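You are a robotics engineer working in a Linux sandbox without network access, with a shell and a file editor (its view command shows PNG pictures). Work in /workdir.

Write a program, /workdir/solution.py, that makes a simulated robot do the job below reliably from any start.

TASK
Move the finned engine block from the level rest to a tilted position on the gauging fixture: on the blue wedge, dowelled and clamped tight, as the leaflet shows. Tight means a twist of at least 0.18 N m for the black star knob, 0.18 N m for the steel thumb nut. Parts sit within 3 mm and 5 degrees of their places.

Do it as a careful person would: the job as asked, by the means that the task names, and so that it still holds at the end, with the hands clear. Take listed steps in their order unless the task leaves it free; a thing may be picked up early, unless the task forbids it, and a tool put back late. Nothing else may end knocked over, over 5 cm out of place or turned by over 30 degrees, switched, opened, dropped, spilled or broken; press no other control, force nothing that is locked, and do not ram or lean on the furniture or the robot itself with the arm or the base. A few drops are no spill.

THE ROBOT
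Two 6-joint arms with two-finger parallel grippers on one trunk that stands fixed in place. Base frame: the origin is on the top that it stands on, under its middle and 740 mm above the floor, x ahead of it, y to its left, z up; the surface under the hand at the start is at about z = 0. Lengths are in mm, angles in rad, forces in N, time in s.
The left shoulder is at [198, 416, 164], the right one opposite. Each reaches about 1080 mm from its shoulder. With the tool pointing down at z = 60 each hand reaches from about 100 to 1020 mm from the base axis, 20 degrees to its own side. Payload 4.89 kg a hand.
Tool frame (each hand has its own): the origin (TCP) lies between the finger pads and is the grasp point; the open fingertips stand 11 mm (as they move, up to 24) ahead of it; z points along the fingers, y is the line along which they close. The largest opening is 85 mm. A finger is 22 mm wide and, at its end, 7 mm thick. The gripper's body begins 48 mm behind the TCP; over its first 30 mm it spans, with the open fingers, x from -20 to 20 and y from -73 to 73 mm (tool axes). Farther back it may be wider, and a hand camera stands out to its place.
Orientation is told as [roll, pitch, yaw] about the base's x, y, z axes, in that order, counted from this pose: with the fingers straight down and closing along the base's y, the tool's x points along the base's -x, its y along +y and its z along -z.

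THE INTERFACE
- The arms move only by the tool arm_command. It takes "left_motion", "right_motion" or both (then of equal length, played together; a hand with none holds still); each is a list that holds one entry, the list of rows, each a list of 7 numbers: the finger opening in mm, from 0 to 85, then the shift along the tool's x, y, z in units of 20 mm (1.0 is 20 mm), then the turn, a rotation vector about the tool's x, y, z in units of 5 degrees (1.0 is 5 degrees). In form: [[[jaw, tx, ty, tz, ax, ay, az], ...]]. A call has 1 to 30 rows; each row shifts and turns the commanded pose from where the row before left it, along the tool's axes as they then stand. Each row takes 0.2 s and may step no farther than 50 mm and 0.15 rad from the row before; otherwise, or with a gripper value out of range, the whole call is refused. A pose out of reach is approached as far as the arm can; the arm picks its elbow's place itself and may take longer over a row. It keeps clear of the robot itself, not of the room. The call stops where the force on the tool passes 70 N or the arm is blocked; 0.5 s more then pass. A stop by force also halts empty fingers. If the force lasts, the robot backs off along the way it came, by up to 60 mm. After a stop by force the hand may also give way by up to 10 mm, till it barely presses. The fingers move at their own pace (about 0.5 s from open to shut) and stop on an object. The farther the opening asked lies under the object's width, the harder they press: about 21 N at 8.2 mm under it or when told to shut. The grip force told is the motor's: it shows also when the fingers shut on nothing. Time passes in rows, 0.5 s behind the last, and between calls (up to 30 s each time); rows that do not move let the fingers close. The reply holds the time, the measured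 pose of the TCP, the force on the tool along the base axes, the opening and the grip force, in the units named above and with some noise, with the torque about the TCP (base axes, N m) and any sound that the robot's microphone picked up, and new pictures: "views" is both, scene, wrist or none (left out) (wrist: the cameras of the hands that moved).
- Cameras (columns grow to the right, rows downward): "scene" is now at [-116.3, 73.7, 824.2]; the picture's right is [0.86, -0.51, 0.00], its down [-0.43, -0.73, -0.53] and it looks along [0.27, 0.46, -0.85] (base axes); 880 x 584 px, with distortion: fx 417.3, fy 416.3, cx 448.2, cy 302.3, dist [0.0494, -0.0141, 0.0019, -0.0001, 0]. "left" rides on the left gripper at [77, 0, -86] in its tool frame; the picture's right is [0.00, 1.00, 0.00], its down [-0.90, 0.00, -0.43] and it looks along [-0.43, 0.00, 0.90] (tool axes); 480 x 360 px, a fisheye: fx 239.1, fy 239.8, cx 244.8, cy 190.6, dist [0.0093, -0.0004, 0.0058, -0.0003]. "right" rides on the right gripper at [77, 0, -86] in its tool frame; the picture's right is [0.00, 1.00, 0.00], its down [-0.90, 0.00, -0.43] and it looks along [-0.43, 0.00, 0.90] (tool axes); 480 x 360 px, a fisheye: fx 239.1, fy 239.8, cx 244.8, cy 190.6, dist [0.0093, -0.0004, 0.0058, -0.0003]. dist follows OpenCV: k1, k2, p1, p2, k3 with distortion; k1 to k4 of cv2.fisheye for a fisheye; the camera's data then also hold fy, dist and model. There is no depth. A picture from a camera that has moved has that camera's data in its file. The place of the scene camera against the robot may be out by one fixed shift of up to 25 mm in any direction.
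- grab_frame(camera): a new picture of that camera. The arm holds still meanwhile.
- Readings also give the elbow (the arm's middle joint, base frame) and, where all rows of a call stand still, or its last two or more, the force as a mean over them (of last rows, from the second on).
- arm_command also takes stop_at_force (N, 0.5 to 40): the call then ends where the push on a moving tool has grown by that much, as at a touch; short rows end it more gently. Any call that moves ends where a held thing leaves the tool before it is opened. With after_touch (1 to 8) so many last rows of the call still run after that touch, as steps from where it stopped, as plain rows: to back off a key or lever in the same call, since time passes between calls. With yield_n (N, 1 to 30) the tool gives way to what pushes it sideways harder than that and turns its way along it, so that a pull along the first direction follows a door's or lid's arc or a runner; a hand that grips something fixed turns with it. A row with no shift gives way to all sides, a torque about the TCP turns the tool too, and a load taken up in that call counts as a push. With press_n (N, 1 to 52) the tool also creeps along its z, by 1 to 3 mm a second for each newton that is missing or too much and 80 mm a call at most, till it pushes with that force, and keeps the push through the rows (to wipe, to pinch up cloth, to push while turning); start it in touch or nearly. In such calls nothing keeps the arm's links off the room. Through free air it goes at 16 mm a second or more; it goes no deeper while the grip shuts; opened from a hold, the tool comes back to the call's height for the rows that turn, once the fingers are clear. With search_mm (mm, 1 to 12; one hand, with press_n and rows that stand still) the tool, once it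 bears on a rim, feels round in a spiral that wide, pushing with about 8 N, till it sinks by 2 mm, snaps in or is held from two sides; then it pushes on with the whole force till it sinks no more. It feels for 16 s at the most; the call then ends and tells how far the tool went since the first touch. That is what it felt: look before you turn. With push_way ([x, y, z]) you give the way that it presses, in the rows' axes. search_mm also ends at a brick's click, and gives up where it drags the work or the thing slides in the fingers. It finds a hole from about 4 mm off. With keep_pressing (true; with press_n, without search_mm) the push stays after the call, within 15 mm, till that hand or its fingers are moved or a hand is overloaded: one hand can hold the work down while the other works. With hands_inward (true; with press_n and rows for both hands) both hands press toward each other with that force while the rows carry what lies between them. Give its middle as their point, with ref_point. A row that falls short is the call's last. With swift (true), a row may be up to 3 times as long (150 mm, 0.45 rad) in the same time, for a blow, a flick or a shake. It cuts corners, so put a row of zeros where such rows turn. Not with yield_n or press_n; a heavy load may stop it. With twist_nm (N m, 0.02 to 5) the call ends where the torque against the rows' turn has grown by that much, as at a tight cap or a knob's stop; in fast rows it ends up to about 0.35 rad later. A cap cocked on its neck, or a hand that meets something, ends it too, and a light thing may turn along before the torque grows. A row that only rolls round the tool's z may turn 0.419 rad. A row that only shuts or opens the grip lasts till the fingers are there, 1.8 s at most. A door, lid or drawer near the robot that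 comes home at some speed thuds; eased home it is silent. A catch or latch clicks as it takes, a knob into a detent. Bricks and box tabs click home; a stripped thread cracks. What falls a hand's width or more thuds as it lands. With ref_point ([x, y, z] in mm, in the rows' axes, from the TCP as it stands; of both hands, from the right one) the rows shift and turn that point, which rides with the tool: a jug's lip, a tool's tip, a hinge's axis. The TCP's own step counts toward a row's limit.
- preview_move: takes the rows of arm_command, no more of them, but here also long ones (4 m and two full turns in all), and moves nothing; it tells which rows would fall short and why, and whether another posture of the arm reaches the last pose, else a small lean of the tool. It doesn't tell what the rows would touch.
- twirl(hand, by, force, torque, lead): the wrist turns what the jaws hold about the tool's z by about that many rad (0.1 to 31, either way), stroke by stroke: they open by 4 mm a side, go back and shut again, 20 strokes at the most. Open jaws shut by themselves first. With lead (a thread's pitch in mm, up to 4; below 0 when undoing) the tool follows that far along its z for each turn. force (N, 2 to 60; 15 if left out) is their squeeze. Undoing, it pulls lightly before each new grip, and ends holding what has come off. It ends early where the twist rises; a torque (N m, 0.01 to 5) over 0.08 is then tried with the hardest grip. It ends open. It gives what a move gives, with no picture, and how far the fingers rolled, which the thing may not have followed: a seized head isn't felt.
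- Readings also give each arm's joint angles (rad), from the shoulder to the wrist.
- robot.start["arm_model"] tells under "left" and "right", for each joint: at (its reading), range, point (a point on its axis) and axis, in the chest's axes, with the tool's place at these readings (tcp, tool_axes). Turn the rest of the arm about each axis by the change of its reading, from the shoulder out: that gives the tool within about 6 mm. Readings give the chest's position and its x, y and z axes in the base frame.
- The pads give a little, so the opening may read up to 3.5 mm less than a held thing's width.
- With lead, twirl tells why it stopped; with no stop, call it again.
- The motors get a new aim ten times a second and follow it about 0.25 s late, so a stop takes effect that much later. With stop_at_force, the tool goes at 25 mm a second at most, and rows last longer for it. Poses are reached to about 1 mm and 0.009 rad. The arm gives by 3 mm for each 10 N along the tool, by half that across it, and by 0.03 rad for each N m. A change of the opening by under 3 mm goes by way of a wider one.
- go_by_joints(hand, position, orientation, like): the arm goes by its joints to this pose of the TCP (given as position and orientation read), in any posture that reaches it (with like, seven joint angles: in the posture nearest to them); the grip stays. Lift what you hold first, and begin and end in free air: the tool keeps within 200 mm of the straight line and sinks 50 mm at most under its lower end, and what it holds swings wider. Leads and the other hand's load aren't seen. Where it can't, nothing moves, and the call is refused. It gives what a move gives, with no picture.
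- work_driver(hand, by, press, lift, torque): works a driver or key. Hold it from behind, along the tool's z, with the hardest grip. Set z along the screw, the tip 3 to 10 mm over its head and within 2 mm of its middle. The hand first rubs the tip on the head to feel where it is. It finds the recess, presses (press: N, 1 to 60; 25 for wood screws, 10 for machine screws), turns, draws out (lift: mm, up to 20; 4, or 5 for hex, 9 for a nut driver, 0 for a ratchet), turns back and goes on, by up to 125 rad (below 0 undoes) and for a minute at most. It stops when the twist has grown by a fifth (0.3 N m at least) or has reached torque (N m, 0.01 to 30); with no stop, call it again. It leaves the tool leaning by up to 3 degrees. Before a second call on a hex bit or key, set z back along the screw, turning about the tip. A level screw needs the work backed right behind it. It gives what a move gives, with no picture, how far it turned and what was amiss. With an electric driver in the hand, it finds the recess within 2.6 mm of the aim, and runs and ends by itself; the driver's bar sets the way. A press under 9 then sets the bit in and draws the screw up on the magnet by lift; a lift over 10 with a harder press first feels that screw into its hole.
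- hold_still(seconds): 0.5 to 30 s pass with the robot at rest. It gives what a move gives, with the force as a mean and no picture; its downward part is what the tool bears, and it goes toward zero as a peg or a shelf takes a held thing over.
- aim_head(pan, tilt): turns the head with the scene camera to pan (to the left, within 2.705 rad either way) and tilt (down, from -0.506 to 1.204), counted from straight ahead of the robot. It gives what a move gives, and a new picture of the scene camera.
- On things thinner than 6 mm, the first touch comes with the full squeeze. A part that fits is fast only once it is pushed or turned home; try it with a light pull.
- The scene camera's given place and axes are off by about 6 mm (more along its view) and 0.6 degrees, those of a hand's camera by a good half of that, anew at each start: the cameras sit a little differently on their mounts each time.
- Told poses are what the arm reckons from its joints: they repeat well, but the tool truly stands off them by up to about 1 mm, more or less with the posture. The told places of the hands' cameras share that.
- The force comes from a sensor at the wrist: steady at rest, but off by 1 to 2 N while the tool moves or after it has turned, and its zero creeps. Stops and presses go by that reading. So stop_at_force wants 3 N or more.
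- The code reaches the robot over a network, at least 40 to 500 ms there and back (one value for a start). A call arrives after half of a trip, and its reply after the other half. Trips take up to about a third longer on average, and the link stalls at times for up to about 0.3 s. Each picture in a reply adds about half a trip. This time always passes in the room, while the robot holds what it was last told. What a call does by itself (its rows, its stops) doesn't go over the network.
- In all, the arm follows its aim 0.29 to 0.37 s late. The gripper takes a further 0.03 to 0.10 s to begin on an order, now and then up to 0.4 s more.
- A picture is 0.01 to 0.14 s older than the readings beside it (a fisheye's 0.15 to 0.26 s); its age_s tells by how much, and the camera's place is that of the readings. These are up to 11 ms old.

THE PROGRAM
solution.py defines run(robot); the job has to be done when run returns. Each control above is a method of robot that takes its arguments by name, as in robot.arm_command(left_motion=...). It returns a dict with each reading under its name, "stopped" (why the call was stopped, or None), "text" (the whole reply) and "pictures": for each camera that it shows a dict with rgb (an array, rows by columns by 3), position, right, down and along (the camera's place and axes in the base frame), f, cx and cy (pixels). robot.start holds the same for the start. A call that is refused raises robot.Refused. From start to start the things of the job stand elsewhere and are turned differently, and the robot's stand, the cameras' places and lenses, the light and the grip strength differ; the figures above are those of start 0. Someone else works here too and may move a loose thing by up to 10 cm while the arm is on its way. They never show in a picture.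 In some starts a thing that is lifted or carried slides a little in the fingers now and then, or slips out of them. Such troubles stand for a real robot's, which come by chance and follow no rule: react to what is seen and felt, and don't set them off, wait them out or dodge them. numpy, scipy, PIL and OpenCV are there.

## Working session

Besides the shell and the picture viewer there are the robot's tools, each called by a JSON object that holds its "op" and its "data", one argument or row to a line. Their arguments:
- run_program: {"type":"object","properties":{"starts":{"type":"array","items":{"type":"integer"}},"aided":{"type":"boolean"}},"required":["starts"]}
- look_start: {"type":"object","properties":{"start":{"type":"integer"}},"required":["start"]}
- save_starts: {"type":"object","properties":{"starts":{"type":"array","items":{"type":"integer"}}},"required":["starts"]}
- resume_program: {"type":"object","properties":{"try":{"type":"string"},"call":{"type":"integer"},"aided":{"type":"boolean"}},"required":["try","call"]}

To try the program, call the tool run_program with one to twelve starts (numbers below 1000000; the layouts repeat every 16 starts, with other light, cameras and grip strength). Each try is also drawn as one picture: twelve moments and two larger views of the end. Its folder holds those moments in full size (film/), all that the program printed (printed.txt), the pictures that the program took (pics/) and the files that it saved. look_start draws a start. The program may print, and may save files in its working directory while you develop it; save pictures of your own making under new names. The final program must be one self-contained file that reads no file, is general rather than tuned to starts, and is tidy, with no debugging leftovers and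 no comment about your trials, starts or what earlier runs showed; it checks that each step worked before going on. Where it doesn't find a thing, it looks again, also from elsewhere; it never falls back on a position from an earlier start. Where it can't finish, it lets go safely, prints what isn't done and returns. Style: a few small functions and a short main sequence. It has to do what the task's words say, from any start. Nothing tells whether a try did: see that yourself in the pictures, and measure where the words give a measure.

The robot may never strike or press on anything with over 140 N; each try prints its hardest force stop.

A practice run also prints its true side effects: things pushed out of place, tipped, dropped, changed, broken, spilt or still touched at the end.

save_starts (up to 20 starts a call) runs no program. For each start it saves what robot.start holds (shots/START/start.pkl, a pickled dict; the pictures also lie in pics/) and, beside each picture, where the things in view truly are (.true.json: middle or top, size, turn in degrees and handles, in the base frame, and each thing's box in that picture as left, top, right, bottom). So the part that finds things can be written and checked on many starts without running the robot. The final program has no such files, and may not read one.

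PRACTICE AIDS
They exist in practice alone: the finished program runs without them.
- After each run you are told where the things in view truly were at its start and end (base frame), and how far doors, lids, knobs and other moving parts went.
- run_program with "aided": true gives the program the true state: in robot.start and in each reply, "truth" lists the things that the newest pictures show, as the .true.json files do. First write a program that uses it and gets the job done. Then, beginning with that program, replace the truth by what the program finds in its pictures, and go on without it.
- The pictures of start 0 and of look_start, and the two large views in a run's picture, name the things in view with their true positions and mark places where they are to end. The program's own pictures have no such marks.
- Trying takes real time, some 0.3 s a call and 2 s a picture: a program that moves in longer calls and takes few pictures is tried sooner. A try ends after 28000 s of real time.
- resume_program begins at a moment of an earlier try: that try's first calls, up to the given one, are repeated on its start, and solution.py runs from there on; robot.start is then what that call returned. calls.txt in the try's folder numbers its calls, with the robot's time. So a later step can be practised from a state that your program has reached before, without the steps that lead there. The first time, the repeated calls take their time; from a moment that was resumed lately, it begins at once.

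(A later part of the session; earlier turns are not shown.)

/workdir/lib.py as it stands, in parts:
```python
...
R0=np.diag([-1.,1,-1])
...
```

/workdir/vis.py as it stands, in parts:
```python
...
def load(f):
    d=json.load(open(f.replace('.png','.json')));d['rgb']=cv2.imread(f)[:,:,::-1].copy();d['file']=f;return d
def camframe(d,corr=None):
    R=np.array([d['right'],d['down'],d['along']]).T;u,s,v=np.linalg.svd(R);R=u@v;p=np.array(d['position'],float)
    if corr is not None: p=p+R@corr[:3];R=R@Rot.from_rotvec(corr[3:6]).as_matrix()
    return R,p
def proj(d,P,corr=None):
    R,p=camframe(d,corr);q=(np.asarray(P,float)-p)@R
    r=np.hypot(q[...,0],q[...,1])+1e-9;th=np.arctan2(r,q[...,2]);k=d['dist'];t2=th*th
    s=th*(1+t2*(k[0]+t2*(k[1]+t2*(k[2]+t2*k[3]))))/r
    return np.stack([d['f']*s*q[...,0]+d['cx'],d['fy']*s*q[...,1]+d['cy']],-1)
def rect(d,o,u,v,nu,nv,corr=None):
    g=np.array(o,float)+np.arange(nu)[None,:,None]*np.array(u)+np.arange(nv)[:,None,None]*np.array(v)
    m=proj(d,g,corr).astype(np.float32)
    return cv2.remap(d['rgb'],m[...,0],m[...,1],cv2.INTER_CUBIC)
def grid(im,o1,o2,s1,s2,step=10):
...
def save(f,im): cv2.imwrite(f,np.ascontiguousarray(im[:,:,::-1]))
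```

View /workdir/pics/m.png

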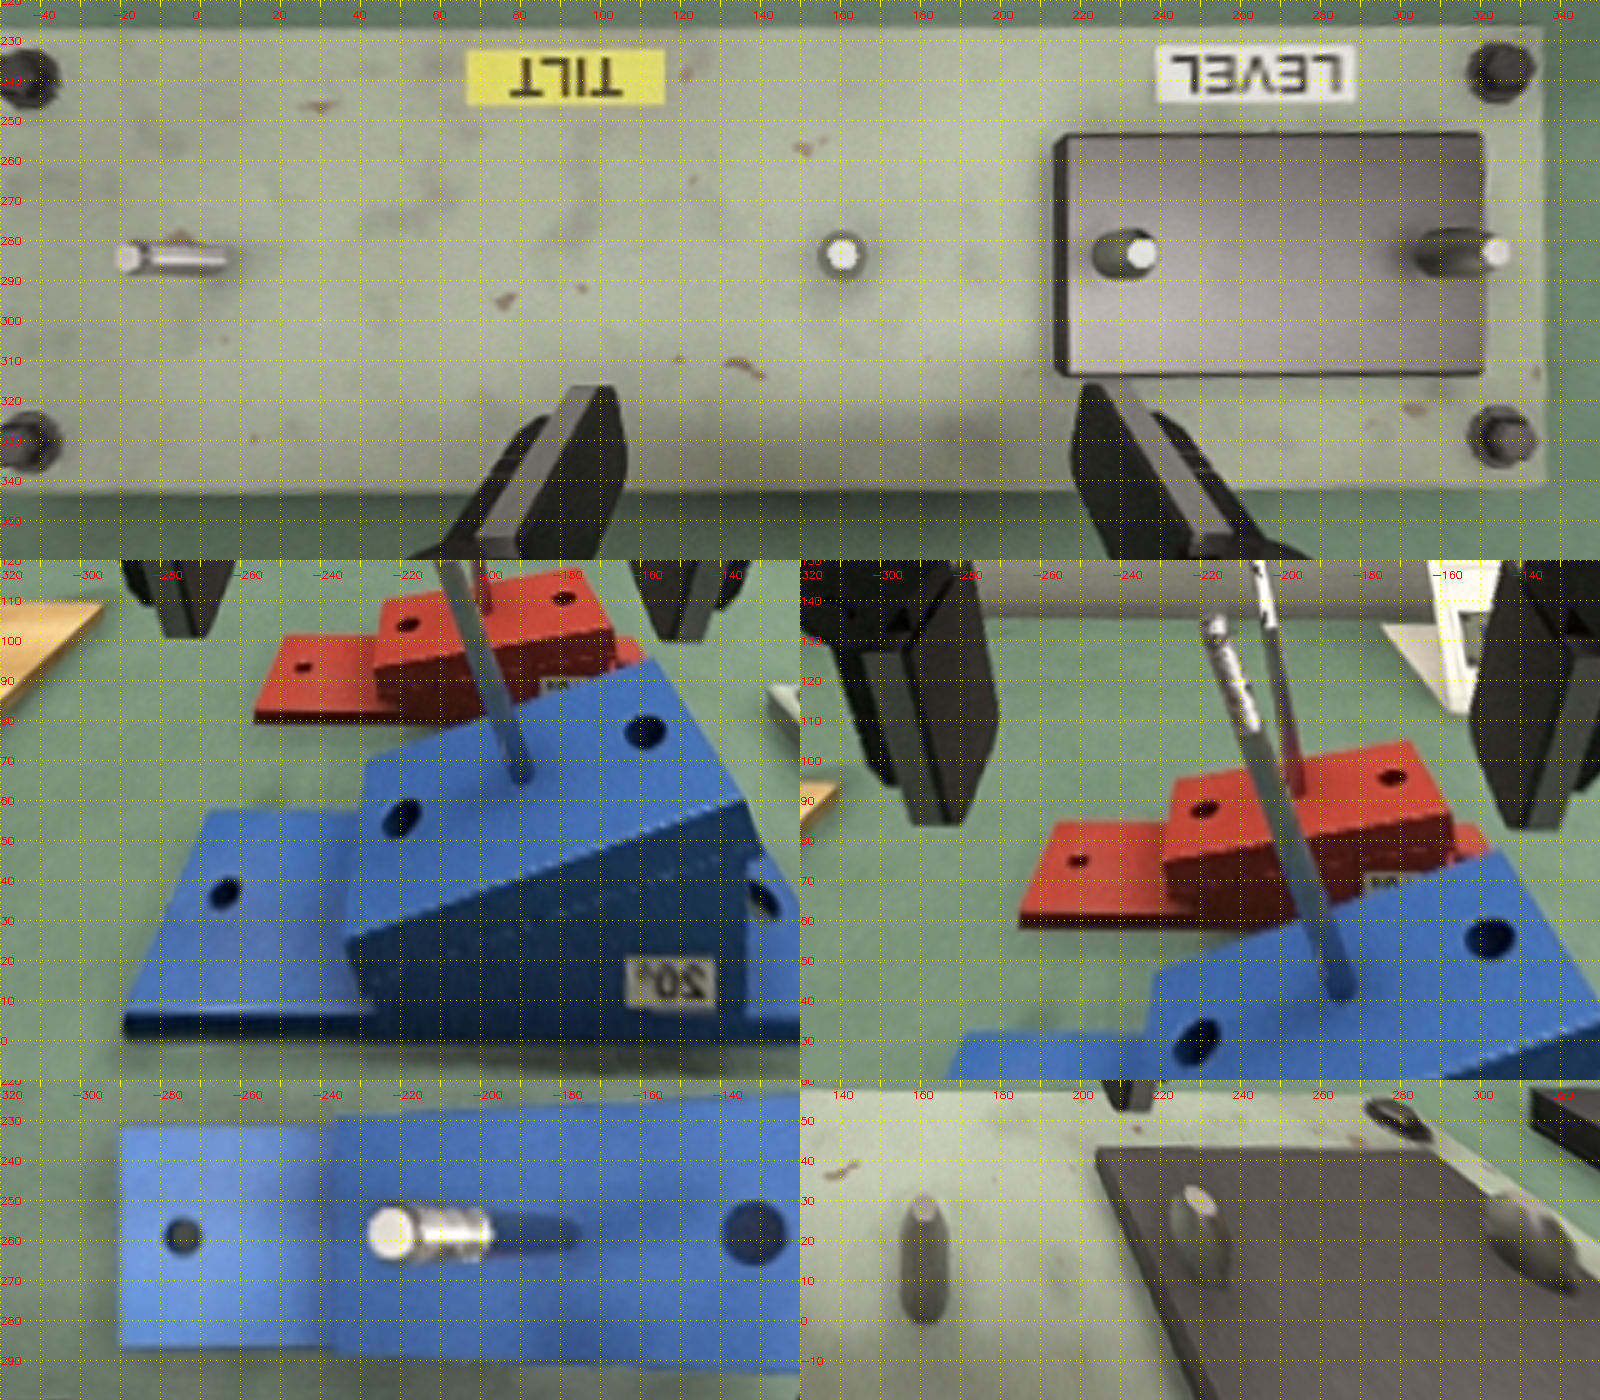

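```bash
cd /workdir; cat > geo.py <<'E'
from vis import *
def T(p=(0,0,0),rv=(0,0,0)):
    M=np.eye(4);M[:3,:3]=Rot.from_rotvec(rv).as_matrix();M[:3,3]=p;return M
def app(M,P): return np.asarray(P,float)@M[:3,:3].T+M[:3,3]
def circ(r,z,x=0,y=0,n=24,ph=0):
    a=np.arange(n)*2*np.pi/n+ph;k=r*(2/(1+np.cos(np.pi/n)) if n>8 else 1)
    return np.c_[x+k*np.cos(a),y+k*np.sin(a),np.full(n,float(z))]
def rectp(x0,x1,hy,z,y=0): return np.array([[x0,y-hy,z],[x1,y-hy,z],[x1,y+hy,z],[x0,y+hy,z]],float)
def rrect(hx,hy,r,z):
    o=[]
    for k,(sx,sy) in enumerate([(1,1),(-1,1),(-1,-1),(1,-1)]):
        for a in k*np.pi/2+np.linspace(0,np.pi/2,5): o.append([sx*(hx-r)+r*np.cos(a),sy*(hy-r)+r*np.sin(a),z])
    return np.array(o,float)
class Model:
    def __init__(s): s.E=[];s.N=[];s.soft=[];s.S=[]
    def loft(s,A,B,M=np.eye(4),rims=(1,1),sides=True):
        A=app(M,A);B=app(M,B);c=(A.mean(0)+B.mean(0))/2;A2=np.roll(A,-1,0);B2=np.roll(B,-1,0)
        def out(n,p):
            n=n/np.linalg.norm(n,axis=-1,keepdims=True);return n*np.sign(((p-c)*n).sum(-1,keepdims=True))
        ns=out(np.cross(A2-A,B-A),A);na=out(np.cross(A[1]-A[0],A[len(A)//2+0 if len(A)>4 else 2]-A[0]),A[0]);nb=out(np.cross(B[1]-B[0],B[len(A)//2 if len(A)>4 else 2]-B[0]),B[0])
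        n=np.vstack([ns,na,nb]);s.S.append(np.c_[n,-(n*np.vstack([A,A[:1],B[:1]])).sum(1)])
        for i in range(len(A)):
            if rims[0]: s.E.append([A[i],A2[i]]);s.N.append([ns[i],na]);s.soft.append(rims[0]==2)
            if rims[1]: s.E.append([B[i],B2[i]]);s.N.append([ns[i],nb]);s.soft.append(rims[1]==2)
            if sides: s.E.append([A[i],B[i]]);s.N.append([ns[i],ns[i-1]]);s.soft.append(ns[i]@ns[i-1]>0.8)
    def line(s,A,M=np.eye(4),n=(0,0,1)):
        A=app(M,A);n=M[:3,:3]@np.array(n,float)
        for i in range(len(A)): s.E.append([A[i-1],A[i]]);s.N.append([n,n]);s.soft.append(False)
    def done(s):
        s.E=np.array(s.E);s.N=np.array(s.N);s.soft=np.array(s.soft);return s
def samples(m,step=3):
    L=np.linalg.norm(m.E[:,1]-m.E[:,0],axis=1);n=np.maximum(1,(L/step).astype(int))
    idx=np.repeat(np.arange(len(L)),n);t=np.concatenate([(np.arange(k)+.5)/k for k in n]);return idx,t
def pts(m,idx,t): return m.E[idx,0]+(m.E[idx,1]-m.E[idx,0])*t[:,None]
def hidden(P,eye,S):
    h=np.zeros(len(P),bool)
    for pl in S:
        a=P@pl[:,:3].T+pl[:,3]+0.3;b=eye@pl[:,:3].T+pl[:,3]+0.3
        with np.errstate(all='ignore'): t=a/(a-b)
        lo=np.where((a>0)&(b<=0),t,0).max(1);hi=np.where((a<=0)&(b>0),t,1).min(1)
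        h|=(lo<hi)&~((a>0)&(b>0)).any(1)
    return h
def fingermask(d):
    g=cv2.GaussianBlur(d['rgb'].max(2),(0,0),1);m=np.zeros(g.shape,np.uint8)
    for p in ([[140,222],[166,222],[176,255],[176,320],[330,320],[318,255],[320,222],[345,222],[375,270],[430,275],[480,340],[480,360],[0,360],[10,340],[60,275],[110,270]],): cv2.fillPoly(m,[np.array(p)],1)
    yy,xx=np.mgrid[:360,:480];m[np.hypot(xx-d['cx'],yy-d['cy'])>232]=1
    return m
def match(m,M,d,corr,rng,step=3,thr=3):
    idx,t=samples(m,step);P=pts(m,idx,t);R,p=camframe(d,corr);eye=app(np.linalg.inv(M),p)
    f=np.einsum('nkj,nj->nk',m.N[idx],eye-P)>0
    v=np.where(m.soft[idx],f[:,0]!=f[:,1],f.any(1));idx,t,P=idx[v],t[v],P[v]
    v=~hidden(P,eye,m.S);idx,t,P=idx[v],t[v],P[v]
    u=proj(d,app(M,P),corr);D=m.E[idx,1]-m.E[idx,0];tg=proj(d,app(M,P+0.01*D/np.linalg.norm(D,axis=1)[:,None]),corr)-u
    tg/=np.linalg.norm(tg,axis=1)[:,None];n=tg[:,::-1]*[1,-1]
    if 'mask' not in d: d['mask']=fingermask(d);d['fl']=cv2.GaussianBlur(d['rgb'].astype(np.float32),(0,0),.6)
    v=(u[:,0]>3)&(u[:,0]<476)&(u[:,1]>3)&(u[:,1]<356);v[v]=d['mask'][u[v,1].astype(int),u[v,0].astype(int)]==0
    idx,t,u,n,tg=idx[v],t[v],u[v],n[v],tg[v]
    if not len(u): return idx,t,u,n,np.zeros(0)
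    s=np.arange(-rng-1,rng+1.01,.5);pr=0
    for k in(-1,0,1):
        g=(u[:,None]+s[None,:,None]*n[:,None]+k*tg[:,None]).astype(np.float32);pr=pr+cv2.remap(d['fl'],g[...,0],g[...,1],cv2.INTER_CUBIC)/3
    G=np.linalg.norm(pr[:,2:]-pr[:,:-2],axis=2);s=s[1:-1]
    pk=(G[:,1:-1]>=G[:,:-2])&(G[:,1:-1]>=G[:,2:]);sc=pk*G[:,1:-1]*np.exp(-.5*(s[1:-1]/rng*1.3)**2);j=sc.argmax(1)+1;i=np.arange(len(j))
    a,b,c=G[i,j-1],G[i,j],G[i,j+1];off=s[j]+.25*(a-c)/np.minimum(a-2*b+c,-1e-6)
    v=sc.max(1)>thr
    return idx[v],t[v],(u+off[:,None]*n)[v],n[v],np.minimum(b[v]/25,1)
def bundle(items,views,corr,ranges=(6,4,3,2,2,1.5),fixcorr=False):
    "items: list of dict(build,dims,pose(6: xyz,rotvec),free mask,views)"
    for rng in ranges:
        ms=[[ (d,)+match(it['build'](it['dims']),T(it['pose'][:3],it['pose'][3:]),d,corr,rng) for d in it.get('views',views)] for it in items]
        def unpack(x):
            c=corr+x[:6]*[1,1,1,.01,.01,.01]*(not fixcorr);k=6;o=[]
            for it in items:
                p=it['pose']+x[k:k+6]*it['free']*[1,1,1,.01,.01,.01];k+=6;dm=dict(it['dims'])
                for n in it['vary']: dm[n]+=x[k];k+=1
                o.append((p,dm))
            return c,o
        cache={}
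        def res(x):
            c,o=unpack(x);r=[x*.3]
            for i,(it,(p,dm),mm) in enumerate(zip(items,o,ms)):
                key=(i,tuple(dm.values()))
                if key not in cache: cache[key]=it['build'](dm)
                m=cache[key];M=T(p[:3],p[3:])
                for d,idx,t,u,n,w in mm:
                    if len(t): r.append(((proj(d,app(M,pts(m,idx,t)),c)-u)*n).sum(1)*w)
            return np.concatenate(r)
        x=np.zeros(6+sum(6+len(it['vary']) for it in items))
        for _ in range(3):
            r=res(x);J=np.array([(res(x+1e-3*e)-r)/1e-3 for e in np.eye(len(x))]).T;dx=0*x
            for _ in range(8):
                w=1/(1+((r+J@dx)/(0.12*rng))**2);w[:len(x)]=1;dx=-np.linalg.solve(J.T@(J*w[:,None]),J.T@(w*r))
            x=x+dx
            if np.abs(dx).max()<.3: break
        corr,o=unpack(x)
        for it,(p,dm) in zip(items,o): it['pose']=p;it['dims']=dm
        print(rng,'med',np.median(np.abs(res(x))).round(3),'corr',corr[:3].round(2),np.degrees(corr[3:]).round(2))
    for it in items: print(it['pose'][:3].round(2),np.degrees(it['pose'][3:]).round(2),{k:round(float(v),2) for k,v in it['dims'].items()})
    return corr
def overlay(items,d,corr,sc=3):
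    im=cv2.resize(d['rgb'],None,fx=sc,fy=sc,interpolation=cv2.INTER_CUBIC)
    for it in items:
        m=it['build'](it['dims']);M=T(it['pose'][:3],it['pose'][3:]);idx,t,u,n,w=match(m,M,d,corr,4,1.5,-1)
        for q in proj(d,app(M,pts(m,idx,t)),corr): cv2.circle(im,tuple(((q+.5)*sc-.5).round().astype(int)),0,(255,0,255),-1)
    return im
def pin(m,x,r,z0,z1,z2,rt,M=np.eye(4),y=0):
    m.loft(circ(r,z0,x,y),circ(r,z1,x,y),M,rims=(1,2));m.loft(circ(r,z1,x,y),circ(rt,z2,x,y),M,rims=(0,1))
def fixture(D):
    m=Model();h=D['h'];m.loft(rectp(D['x0'],D['x1'],D['hy'],0,D['yc']),rectp(D['x0'],D['x1'],D['hy'],h,D['yc']),rims=(0,1))
    m.loft(rectp(D['p0'],D['p1'],D['py'],h),rectp(D['p0'],D['p1'],D['py'],D['ph']))
    pin(m,0,D['r'],h,D['z1'],D['z2'],D['rt']);pin(m,D['sx'],D['sr'],h,D['sz1'],D['sz2'],D['srt'])
    for k in('l0','l1'): pin(m,D[k],D['r'],D['ph'],D['lz1'],D['lz2'],D['rt'])
    for x in(D['b0'],D['b1']):
        for y in(-1,1):
            m.line(circ(D['br'],D['bz'],x,D['yc']+y*D['by']));m.loft(circ(6,h,x,D['yc']+y*D['by']),circ(6,h+6,x,D['yc']+y*D['by']),rims=(0,0),sides=False)
    m.line(rectp(D['t0'],D['t1'],D['th'],h,D['ty']));m.line(rectp(D['v0'],D['v1'],D['th'],h,D['ty']))
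    return m.done()
def wedge(D):
    m=Model();h=D['h'];m.loft(rectp(D['x0'],D['x1'],D['hy'],0),rectp(D['x0'],D['x1'],D['hy'],h))
    m.line(circ(D['r0'],h));m.line(circ(D['r1'],h,D['sx']))
    F=T((D['fx'],0,D['fz']),(0,np.radians(D['a']),0))
    m.loft(rectp(-D['fl'],D['fl'],D['hy'],-D['ft']),rectp(-D['fl'],D['fl'],D['hy'],0),F,rims=(2,1))
    m.loft(rectp(D['w0'],D['w1'],D['hy'],h),app(F,rectp(-D['fl']+1,D['fl']-1,D['hy'],-D['ft'])),rims=(0,0),sides=False)
    for s in(-1,1): m.line(circ(D['dr'],0,s*D['dx']),F)
    pin(m,0,D['sr'],0,D['sz1'],D['sz2'],D['srt'],F)
    return m.done()
E
cat > exp/meas1.py <<'E'
import sys;sys.path.insert(0,'/workdir')
from geo import *
import pickle
V=[load(f) for f in sorted(glob.glob('/workdir/runs/005_start15/pics/*right.png'))[1:]]
fd=dict(h=14,x0=-178,x1=218,hy=59,yc=1,p0=-157,p1=-54,py=29,ph=22,r=6,z1=30,z2=36,rt=3.6,sx=157,sr=4,sz1=35,sz2=37,srt=3.2,l0=-68,l1=-144,lz1=34,lz2=40,b0=-166,b1=205,by=46,br=7.7,bz=16,t0=45,t1=95,th=7,ty=-45,v0=-129,v1=-79)
wd=dict(h=6,x0=-14,x1=170,hy=28,r0=6.3,r1=4.6,sx=155,fx=64,fz=43,a=20,fl=52,ft=14,w0=16,w1=107,dr=6.3,dx=38,sr=4,sz1=94,sz2=96,srt=3.2)
F=dict(build=fixture,dims=fd,pose=np.array([284,160,0,0,0,-np.pi/2]),free=np.array([1,1,0,0,0,1]),vary=[k for k in fd],views=V[6:17])
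W=dict(build=wedge,dims=wd,pose=np.array([260,-120,0,0,0,-np.pi/2]),free=np.array([1,1,0,0,0,1]),vary=[k for k in wd if k not in('w0','w1','ft')],views=V[:9])
corr=bundle([F,W],V,np.zeros(6),(8,8,6,4,3,2,2))
pickle.dump((F['dims'],F['pose'],W['dims'],W['pose'],corr),open('/workdir/exp/m1.pkl','wb'))
ims=[overlay([F,W],V[i],corr,2)[100:560] for i in(2,4,7,8,11,13)]
save('/workdir/pics/m.png',np.vstack([np.hstack(ims[i:i+2]) for i in(0,2,4)]))
E
time python3 exp/meas1.py
```

```text
8 med 1.258 corr [-1.33 -0.06 -1.85] [-0.2  -0.04  0.27]
8 med 0.485 corr [-1.35  0.06 -2.02] [-0.19 -0.06  0.28]
6 med 0.423 corr [-1.37  0.05 -2.07] [-0.2  -0.06  0.28]
4 med 0.372 corr [-1.41  0.02 -2.09] [-0.21 -0.04  0.27]
3 med 0.34 corr [-1.4   0.03 -2.08] [-0.2  -0.05  0.28]
2 med 0.319 corr [-1.38  0.03 -2.07] [-0.19 -0.05  0.27]
2 med 0.315 corr [-1.38  0.04 -2.07] [-0.19 -0.05  0.27]
[284.9  159.31   0.  ] [  0.     0.   -89.98] {'h': 13.3, 'x0': -179.68, 'x1': 220.01, 'hy': 59.75, 'yc': 0.12, 'p0': -155.27, 'p1': -54.6, 'py': 28.16, 'ph': 22.9, 'r': 5.83, 'z1': 28.55, 'z2': 35.0, 'rt': 3.03, 'sx': 160.24, 'sr': 1.05, 'sz1': 33.57, 'sz2': 35.98, 'srt': 3.0, 'l0': -65.87, 'l1': -144.03, 'lz1': 32.01, 'lz2': 37.01, 'b0': -165.53, 'b1': 206.15, 'by': 45.95, 'br': 7.88, 'bz': 16.12, 't0': 44.25, 't1': 95.03, 'th': 6.28, 'ty': -45.83, 'v0': -127.71, 'v1': -80.73}
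[ 260.02 -115.8     0.  ] [  0.     0.   -90.05] {'h': 7.59, 'x0': -12.64, 'x1': 175.83, 'hy': 27.61, 'r0': 6.43, 'r1': 4.51, 'sx': 160.08, 'fx': 69.88, 'fz': 43.85, 'a': 19.84, 'fl': 53.99, 'ft': 14.0, 'w0': 16.0, 'w1': 107.0, 'dr': 6.17, 'dx': 39.01, 'sr': 3.72, 'sz1': 98.46, 'sz2': 99.28, 'srt': 3.2}
real	0m6.769s
user	0m8.361s
sys	0m0.216s
```

View /workdir/pics/m.png

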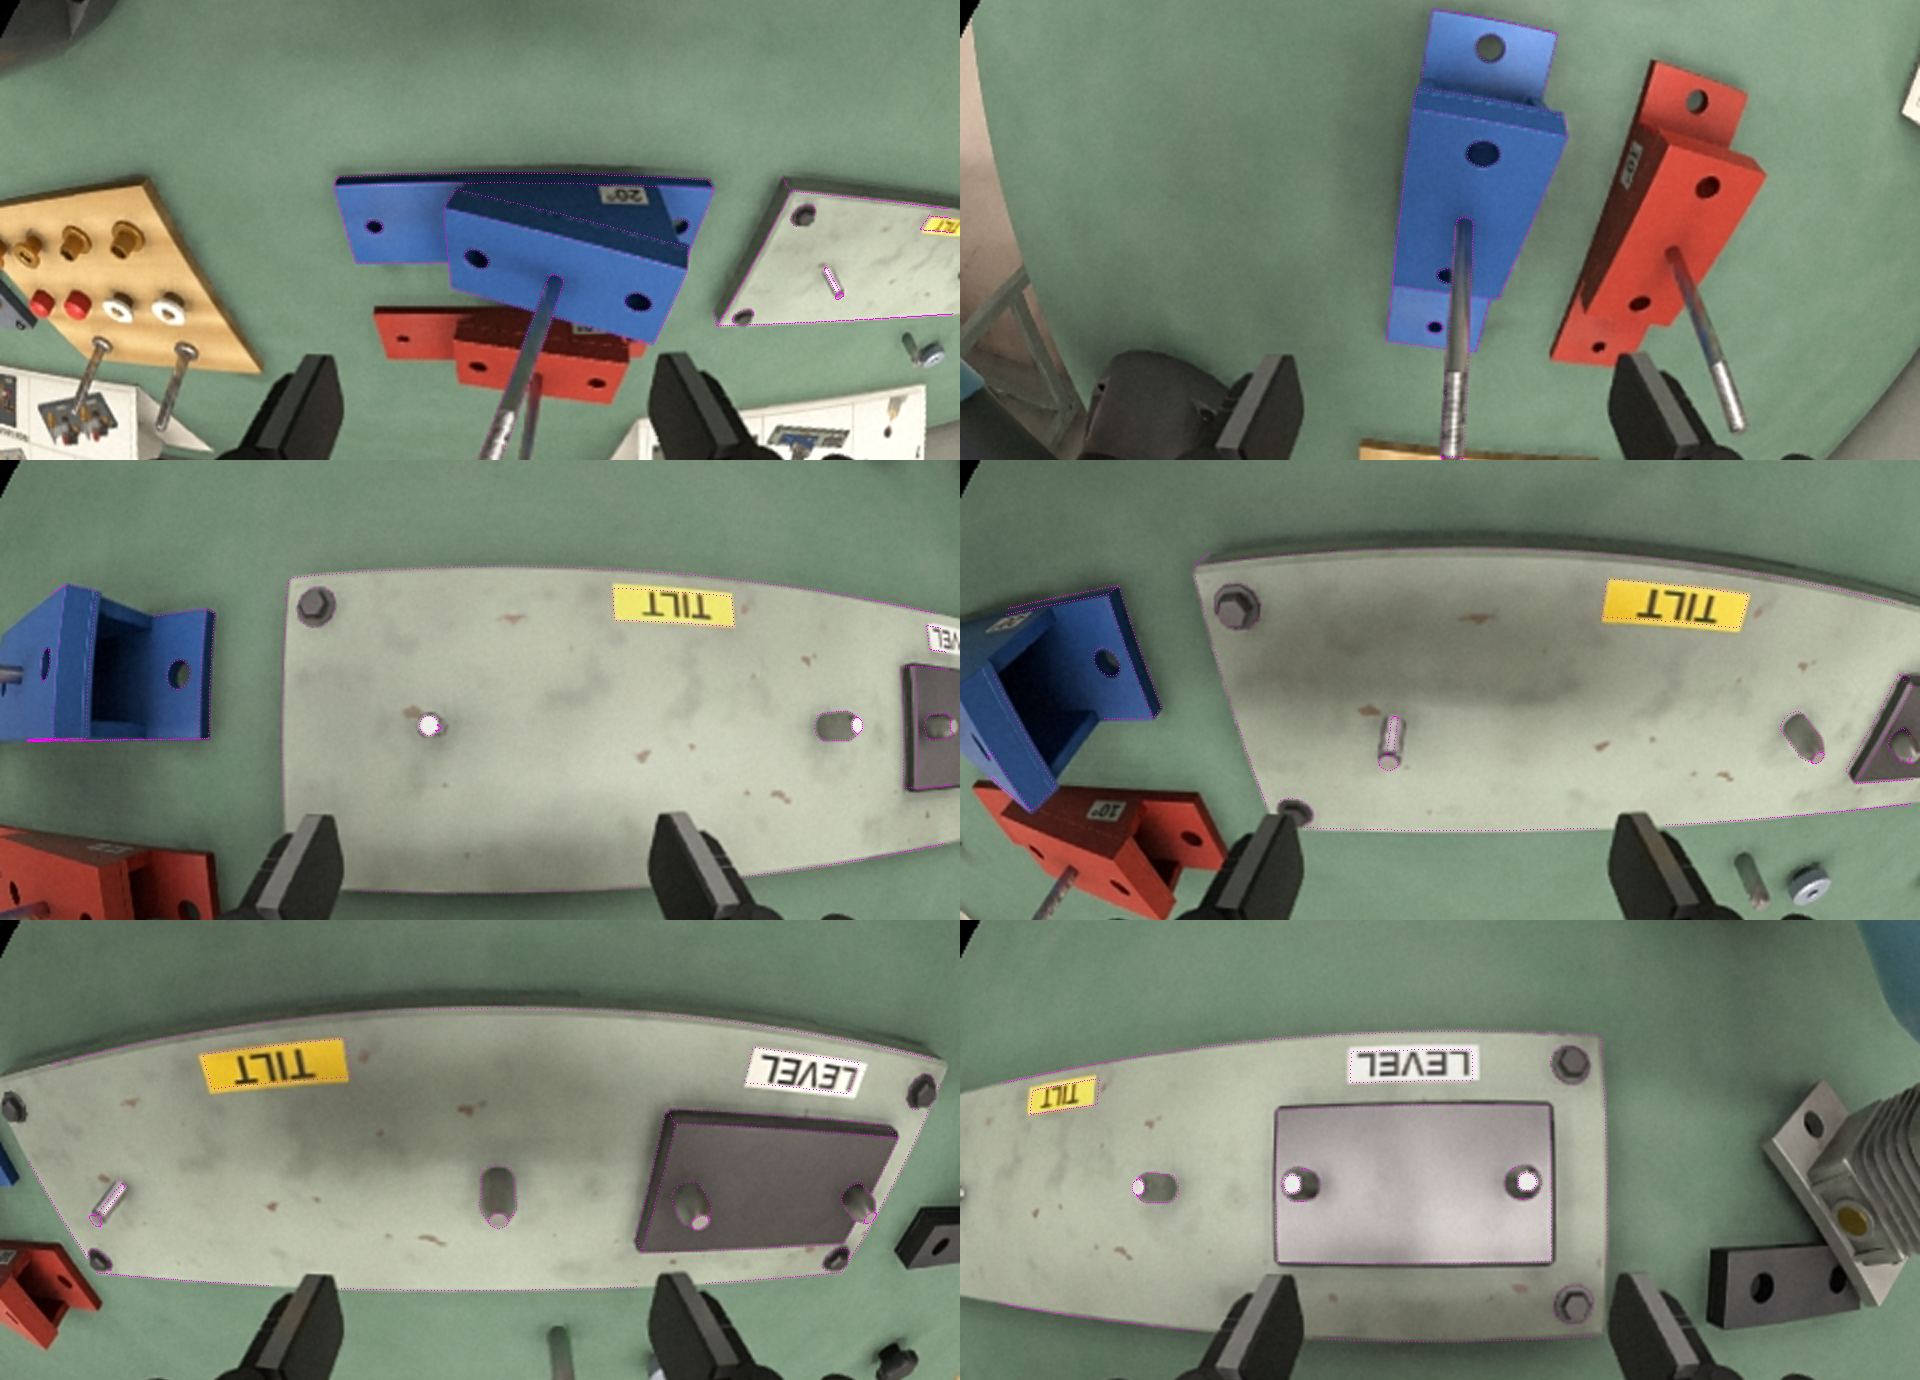

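```bash
cd /workdir; cat >> geo.py <<'E'
def block(D):
    m=Model();m.loft(rectp(-D['fx'],D['fx'],D['fy'],0),rectp(-D['fx'],D['fx'],D['fy'],D['fh']))
    m.loft(rectp(-D['cx'],D['cx'],D['cy'],D['fh']),rectp(-D['cx'],D['cx'],D['cy'],D['ch']))
    m.loft(rrect(D['t'],D['t'],D['tr'],D['ch']+3),rrect(D['t'],D['t'],D['tr'],D['h']),rims=(0,1))
    m.line(circ(D['br'],D['h']));m.line(circ(D['br'],0),n=(0,0,-1))
    for s in(-1,1):
        m.line(circ(D['dr'],D['fh'],s*D['dx']));m.line(circ(D['dr'],0,s*D['dx']),n=(0,0,-1))
        for q in(-1,1): m.line(circ(D['sr'],D['h'],s*D['sx'],q*D['sx'],12))
        m.line(circ(D['pr'],D['py']),T((0,0,D['pz']),(s*np.pi/2,0,0)))
    return m.done()
def lathe(D,hole=True):
    m=Model();m.loft(circ(D['r0'],0),circ(D['r0'],D['z0']),rims=(1,0));m.loft(circ(D['r1'],D['z0']),circ(D['r1'],D['z1']));m.line(circ(D['hr'],D['z1']));return m.done()
def dowel(D):
    m=Model();m.loft(circ(D['r'],D['c']),circ(D['r'],36-D['c']),rims=(2,2));m.loft(circ(D['r'],36-D['c']),circ(D['rt'],36),rims=(0,1));m.loft(circ(D['r'],D['c']),circ(D['rt'],0),rims=(0,1));return m.done()
E
cat > exp/meas2.py <<'E'
import sys;sys.path.insert(0,'/workdir')
from geo import *
import pickle
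V=[load(f) for f in sorted(glob.glob('/workdir/runs/005_start15/pics/*right.png'))[1:]]
fd,fp,wd,wp,corr=pickle.load(open('/workdir/exp/m1.pkl','rb'))
fd['sr']=4
import io,contextlib
for i in range(17):
    F=dict(build=fixture,dims=fd,pose=fp,free=np.zeros(6),vary=[]);W=dict(build=wedge,dims=wd,pose=wp,free=np.zeros(6),vary=[])
    b=io.StringIO()
    with contextlib.redirect_stdout(b): c=bundle([F,W],[V[i]],corr,(3,2,2))
    R,p=camframe(V[i],c);R0,p0=camframe(V[i],corr)
    print(i,b.getvalue().split('\n')[2].split('corr')[0],(p-p0).round(2),np.degrees(Rot.from_matrix(R@R0.T).as_rotvec()).round(2))
V=[load(f) for f in sorted(glob.glob('/workdir/runs/006_start10/pics/*left.png'))[1:]]
bd=dict(fx=50,fy=28,fh=10,cx=28,cy=25,ch=35,t=26,tr=8,h=78,br=18,dr=6.3,dx=39,sr=2.5,sx=19.5,pr=8,py=27,pz=22)
B=dict(build=block,dims=bd,pose=np.array([272,934,0,0,0,np.radians(92)]),free=np.array([1,1,1,0,0,1]),vary=[k for k in bd if k!='h'],views=V[:8])
c=bundle([B],V,np.zeros(6),(6,4,3,2,2))
ims=[overlay([B],V[i],c,3)[330:810,495:975] for i in(0,2,3,4)]
V=[load(f) for f in sorted(glob.glob('/workdir/runs/006_start1/pics/*left.png'))[1:]]
R=Rot.from_euler('z',39,degrees=True)*Rot.from_euler('x',-90,degrees=True)
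B2=dict(build=block,dims=B['dims'],pose=np.r_[np.array([231,825,28])-R.apply([0,0,39]),R.as_rotvec()],free=np.ones(6),vary=[k for k in bd],views=V[:6])
c=bundle([B2],V,np.zeros(6),(6,4,3,2,2))
ims+=[overlay([B2],V[i],c,3)[330:810,495:975] for i in(0,1,3,4)]
save('/workdir/pics/m.png',np.vstack([np.hstack(ims[i:i+4]) for i in(0,4)]))
E
time python3 exp/meas2.py
```

```text
0 2 med 0.177  [ 0.62 -0.07  0.12] [0.07 0.08 0.04]
1 2 med 0.178  [ 0.73  0.41 -0.21] [-0.07  0.13 -0.04]
2 2 med 0.171  [1.63 0.19 1.37] [-0.04  0.45 -0.02]
3 2 med 0.152  [ 0.46 -0.02  0.48] [-0.06  0.13  0.15]
4 2 med 0.195  [ 0.91 -0.07  0.41] [ 0.12  0.18 -0.09]
5 2 med 0.211  [ 0.62 -0.21  0.26] [-0.02  0.29  0.03]
6 2 med 0.204  [ 0.01 -0.15 -0.16] [ 0.02  0.19 -0.02]
7 2 med 0.235  [ 0.44 -0.14  0.26] [-0.02  0.16  0.09]
8 2 med 0.181  [1.25 0.34 0.33] [ 0.01  0.51 -0.31]
9 2 med 0.313  [-0.87  0.14 -0.32] [-0.05 -0.27 -0.19]
10 2 med 0.226  [ 0.92  0.41 -0.09] [-0.07  0.31  0.07]
11 2 med 0.202  [ 0.67  0.23 -0.36] [-0.01  0.06  0.01]
12 2 med 0.274  [-0.37  0.11  0.09] [-0.05 -0.22  0.03]
13 2 med 0.232  [0.25 0.06 0.3 ] [-0.04  0.07  0.01]
14 2 med 0.173  [-0.86 -0.36 -0.31] [ 0.12 -0.3   0.04]
15 2 med 0.185  [0.33 0.06 0.54] [ 0.06 -0.    0.02]
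16 2 med 0.122  [-0.99 -0.92 -0.38] [ 0.5  -0.24 -0.19]
6 med 2.019 corr [  2.45   0.33 -16.53] [-0.12 -0.08  0.37]
4 med 0.322 corr [  2.96   0.04 -17.98] [-0.2  -0.17  0.29]
3 med 0.191 corr [  2.98  -0.03 -18.14] [-0.22 -0.17  0.27]
2 med 0.176 corr [  2.98  -0.13 -18.22] [-0.25 -0.17  0.27]
2 med 0.173 corr [  2.98  -0.15 -18.25] [-0.25 -0.18  0.27]
[271.96 933.1    4.9 ] [ 0.  0. 92.] {'fx': 56.94, 'fy': 31.93, 'fh': 0.15, 'cx': 31.04, 'cy': 28.0, 'ch': 33.44, 't': 31.62, 'tr': 12.2, 'h': 78.0, 'br': 21.99, 'dr': 7.26, 'dx': 44.57, 'sr': 2.75, 'sx': 23.41, 'pr': 12.87, 'py': 30.81, 'pz': 14.69}
6 med 0.886 corr [ 5.35 -5.26 -0.28] [-1.62 -1.67  2.59]
4 med 0.479 corr [ 9.12 -6.19  0.1 ] [-1.98 -2.84  4.6 ]
3 med 0.318 corr [10.79 -6.45  0.26] [-2.12 -3.37  5.63]
2 med 0.211 corr [11.18 -6.74  0.24] [-2.25 -3.46  5.94]
2 med 0.195 corr [11.37 -6.81  0.26] [-2.29 -3.52  6.07]
[253.14 791.33  27.14] [-87.49 -26.67  24.4 ] {'fx': 56.39, 'fy': 32.11, 'fh': -0.02, 'cx': 30.18, 'cy': 27.5, 'ch': 34.76, 't': 31.02, 'tr': 13.3, 'h': 77.54, 'br': 23.18, 'dr': 7.25, 'dx': 44.69, 'sr': 3.25, 'sx': 24.64, 'pr': 12.33, 'py': 28.21, 'pz': 16.12}
real	0m3.566s
user	0m4.854s
sys	0m0.150s
```

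View /workdir/pics/m.png

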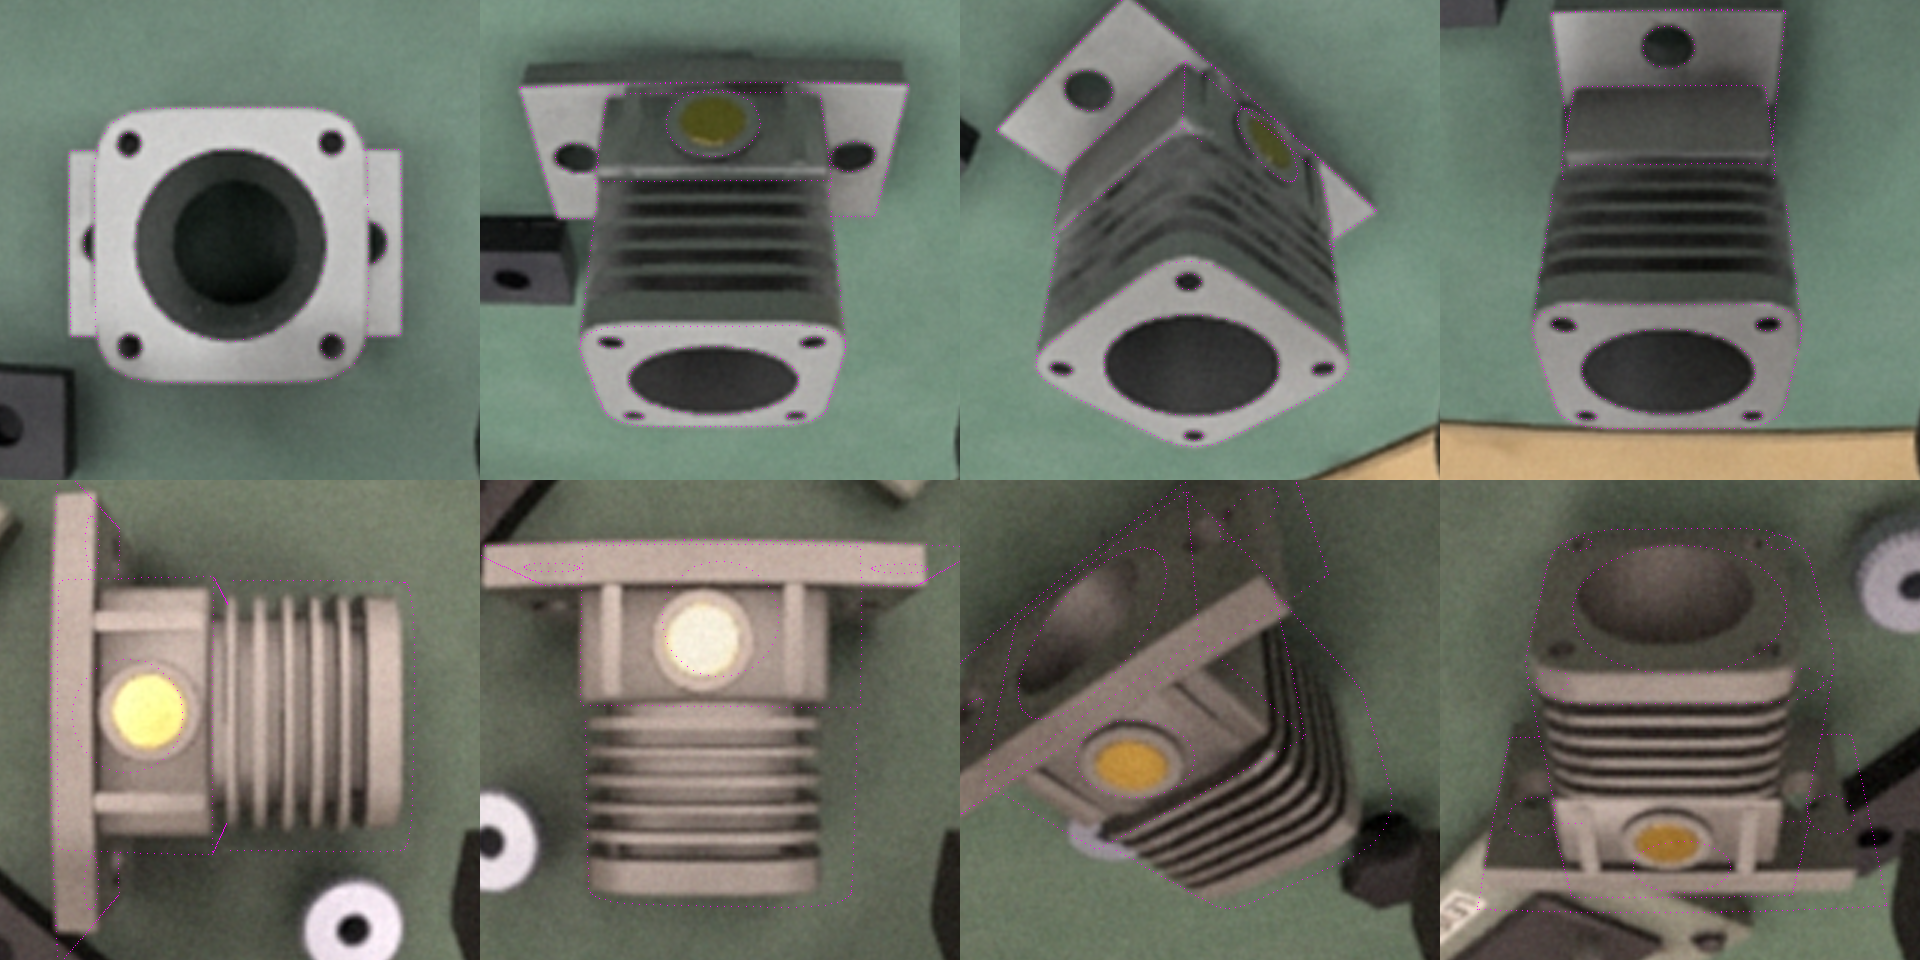

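```bash
cd /workdir; cat > exp/meas3.py <<'E'
import sys;sys.path.insert(0,'/workdir')
from geo import *
import pickle
V=[load(f) for f in sorted(glob.glob('/workdir/runs/006_start10/pics/*left.png'))[1:]]
bd=dict(fx=50,fy=28,fh=9,cx=28,cy=25,ch=35,t=27.7,tr=10.5,h=78,br=19.3,dr=6.3,dx=39,sr=2.4,sx=20.5,pr=8,py=27,pz=22)
B=dict(build=block,dims=bd,pose=np.array([272,934,0,0,0,np.radians(92)]),free=np.array([1,1,1,0,0,1]),vary=[k for k in bd if k not in('h','fx','fy')],views=V[:8])
c10=c=bundle([B],V,np.zeros(6),(3,3,2,2))
V10=V
V=[load(f) for f in sorted(glob.glob('/workdir/runs/006_start1/pics/*left.png'))[1:]]
R=Rot.from_euler('z',39,degrees=True)*Rot.from_euler('x',-90,degrees=True)
B2=dict(build=block,dims=B['dims'],pose=np.r_[np.array([231,825,28])-R.apply([0,0,39]),R.as_rotvec()],free=np.ones(6),vary=[],views=V[:6])
c=bundle([B2],V,np.zeros(6),(4,3))
B2['vary']=B['vary'];c=bundle([B2],V,c,(2,2))
M=T(B2['pose'][:3],B2['pose'][3:])
ims=[grid(rect(V[1],app(M,[-60,-28,90]),M[:3,0]*.25,-M[:3,2]*.25,480,400,c),-60,90,.25,-.25)]
V=[load(f) for f in sorted(glob.glob('/workdir/runs/005_start15/pics/*right.png'))[1:]]
corr=pickle.load(open('/workdir/exp/m1.pkl','rb'))[-1]
def side(d,c,az,corr):
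    u=np.array([-np.sin(az),np.cos(az),0]);return grid(rect(d,np.array([c[0],c[1],45])-u*30,u*.125,[0,0,-.125],480,400,corr),-30,45,.125,-.125,5)
ims+=[side(V[17],(427,264),np.radians(30),corr),side(V[18],(397,193),np.radians(30),corr),side(V[20],(97,244),np.radians(90),corr)]
ims+=[grid(rect(V[16],[427-25,264-30,18],[0,.125,0],[.125,0,0],480,400,corr),-30,-25,.125,.125,5)]
ims+=[grid(rect(V[19],[97-25,244-30,15],[0,.125,0],[.125,0,0],480,400,corr),-30,-25,.125,.125,5)]
ims+=[grid(rect(V10[10],[379-25,550-30,6],[0,.125,0],[.125,0,0],480,400,c10),-30,-25,.125,.125,5)]
ims+=[grid(rect(V10[8],[270-25,772-30,26.5],[0,.125,0],[.125,0,0],480,400,c10),-30,-25,.125,.125,5)]
save('/workdir/pics/m.png',np.vstack([np.hstack(ims[i:i+4]) for i in(0,4)]))
E
time python3 exp/meas3.py
```

```text
3 med 1.103 corr [5.07 1.52 0.38] [ 0.38 -1.2   0.14]
3 med 0.711 corr [3.44 0.25 6.1 ] [-0.15 -0.48  0.33]
2 med 0.246 corr [ 2.64 -0.02  7.03] [-0.24 -0.19  0.27]
2 med 0.164 corr [ 2.6  -0.02  7.06] [-0.24 -0.18  0.25]
[ 2.7190e+02  9.3301e+02 -4.3000e-01] [ 0.    0.   92.05] {'fx': 50.0, 'fy': 28.0, 'fh': 9.58, 'cx': 27.43, 'cy': 24.39, 'ch': 36.86, 't': 27.75, 'tr': 10.68, 'h': 78.0, 'br': 19.32, 'dr': 6.38, 'dx': 39.15, 'sr': 2.42, 'sx': 20.56, 'pr': 7.6, 'py': 23.98, 'pz': 23.7}
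4 med 0.683 corr [-4.09  1.44  0.05] [ 0.22  1.53 -0.98]
3 med 0.453 corr [-4.93  1.53 -1.05] [ 0.09  1.91 -1.08]
[255.6  795.7   27.17] [-84.45 -31.11  32.38] {'fx': 50.0, 'fy': 28.0, 'fh': 9.58, 'cx': 27.43, 'cy': 24.39, 'ch': 36.86, 't': 27.75, 'tr': 10.68, 'h': 78.0, 'br': 19.32, 'dr': 6.38, 'dx': 39.15, 'sr': 2.42, 'sx': 20.56, 'pr': 7.6, 'py': 23.98, 'pz': 23.7}
2 med 0.323 corr [-3.76  2.87 -3.44] [ 0.36  1.65 -0.94]
2 med 0.239 corr [-3.21  2.69 -4.28] [ 0.29  1.45 -0.88]
[255.57 794.89  27.94] [-85.56 -31.7   31.63] {'fx': 50.0, 'fy': 28.0, 'fh': 9.68, 'cx': 27.34, 'cy': 25.76, 'ch': 38.51, 't': 27.87, 'tr': 10.14, 'h': 78.0, 'br': 19.38, 'dr': 7.03, 'dx': 39.13, 'sr': 2.59, 'sx': 20.9, 'pr': 7.6, 'py': 23.98, 'pz': 23.7}
real	0m1.671s
user	0m2.236s
sys	0m0.160s
```

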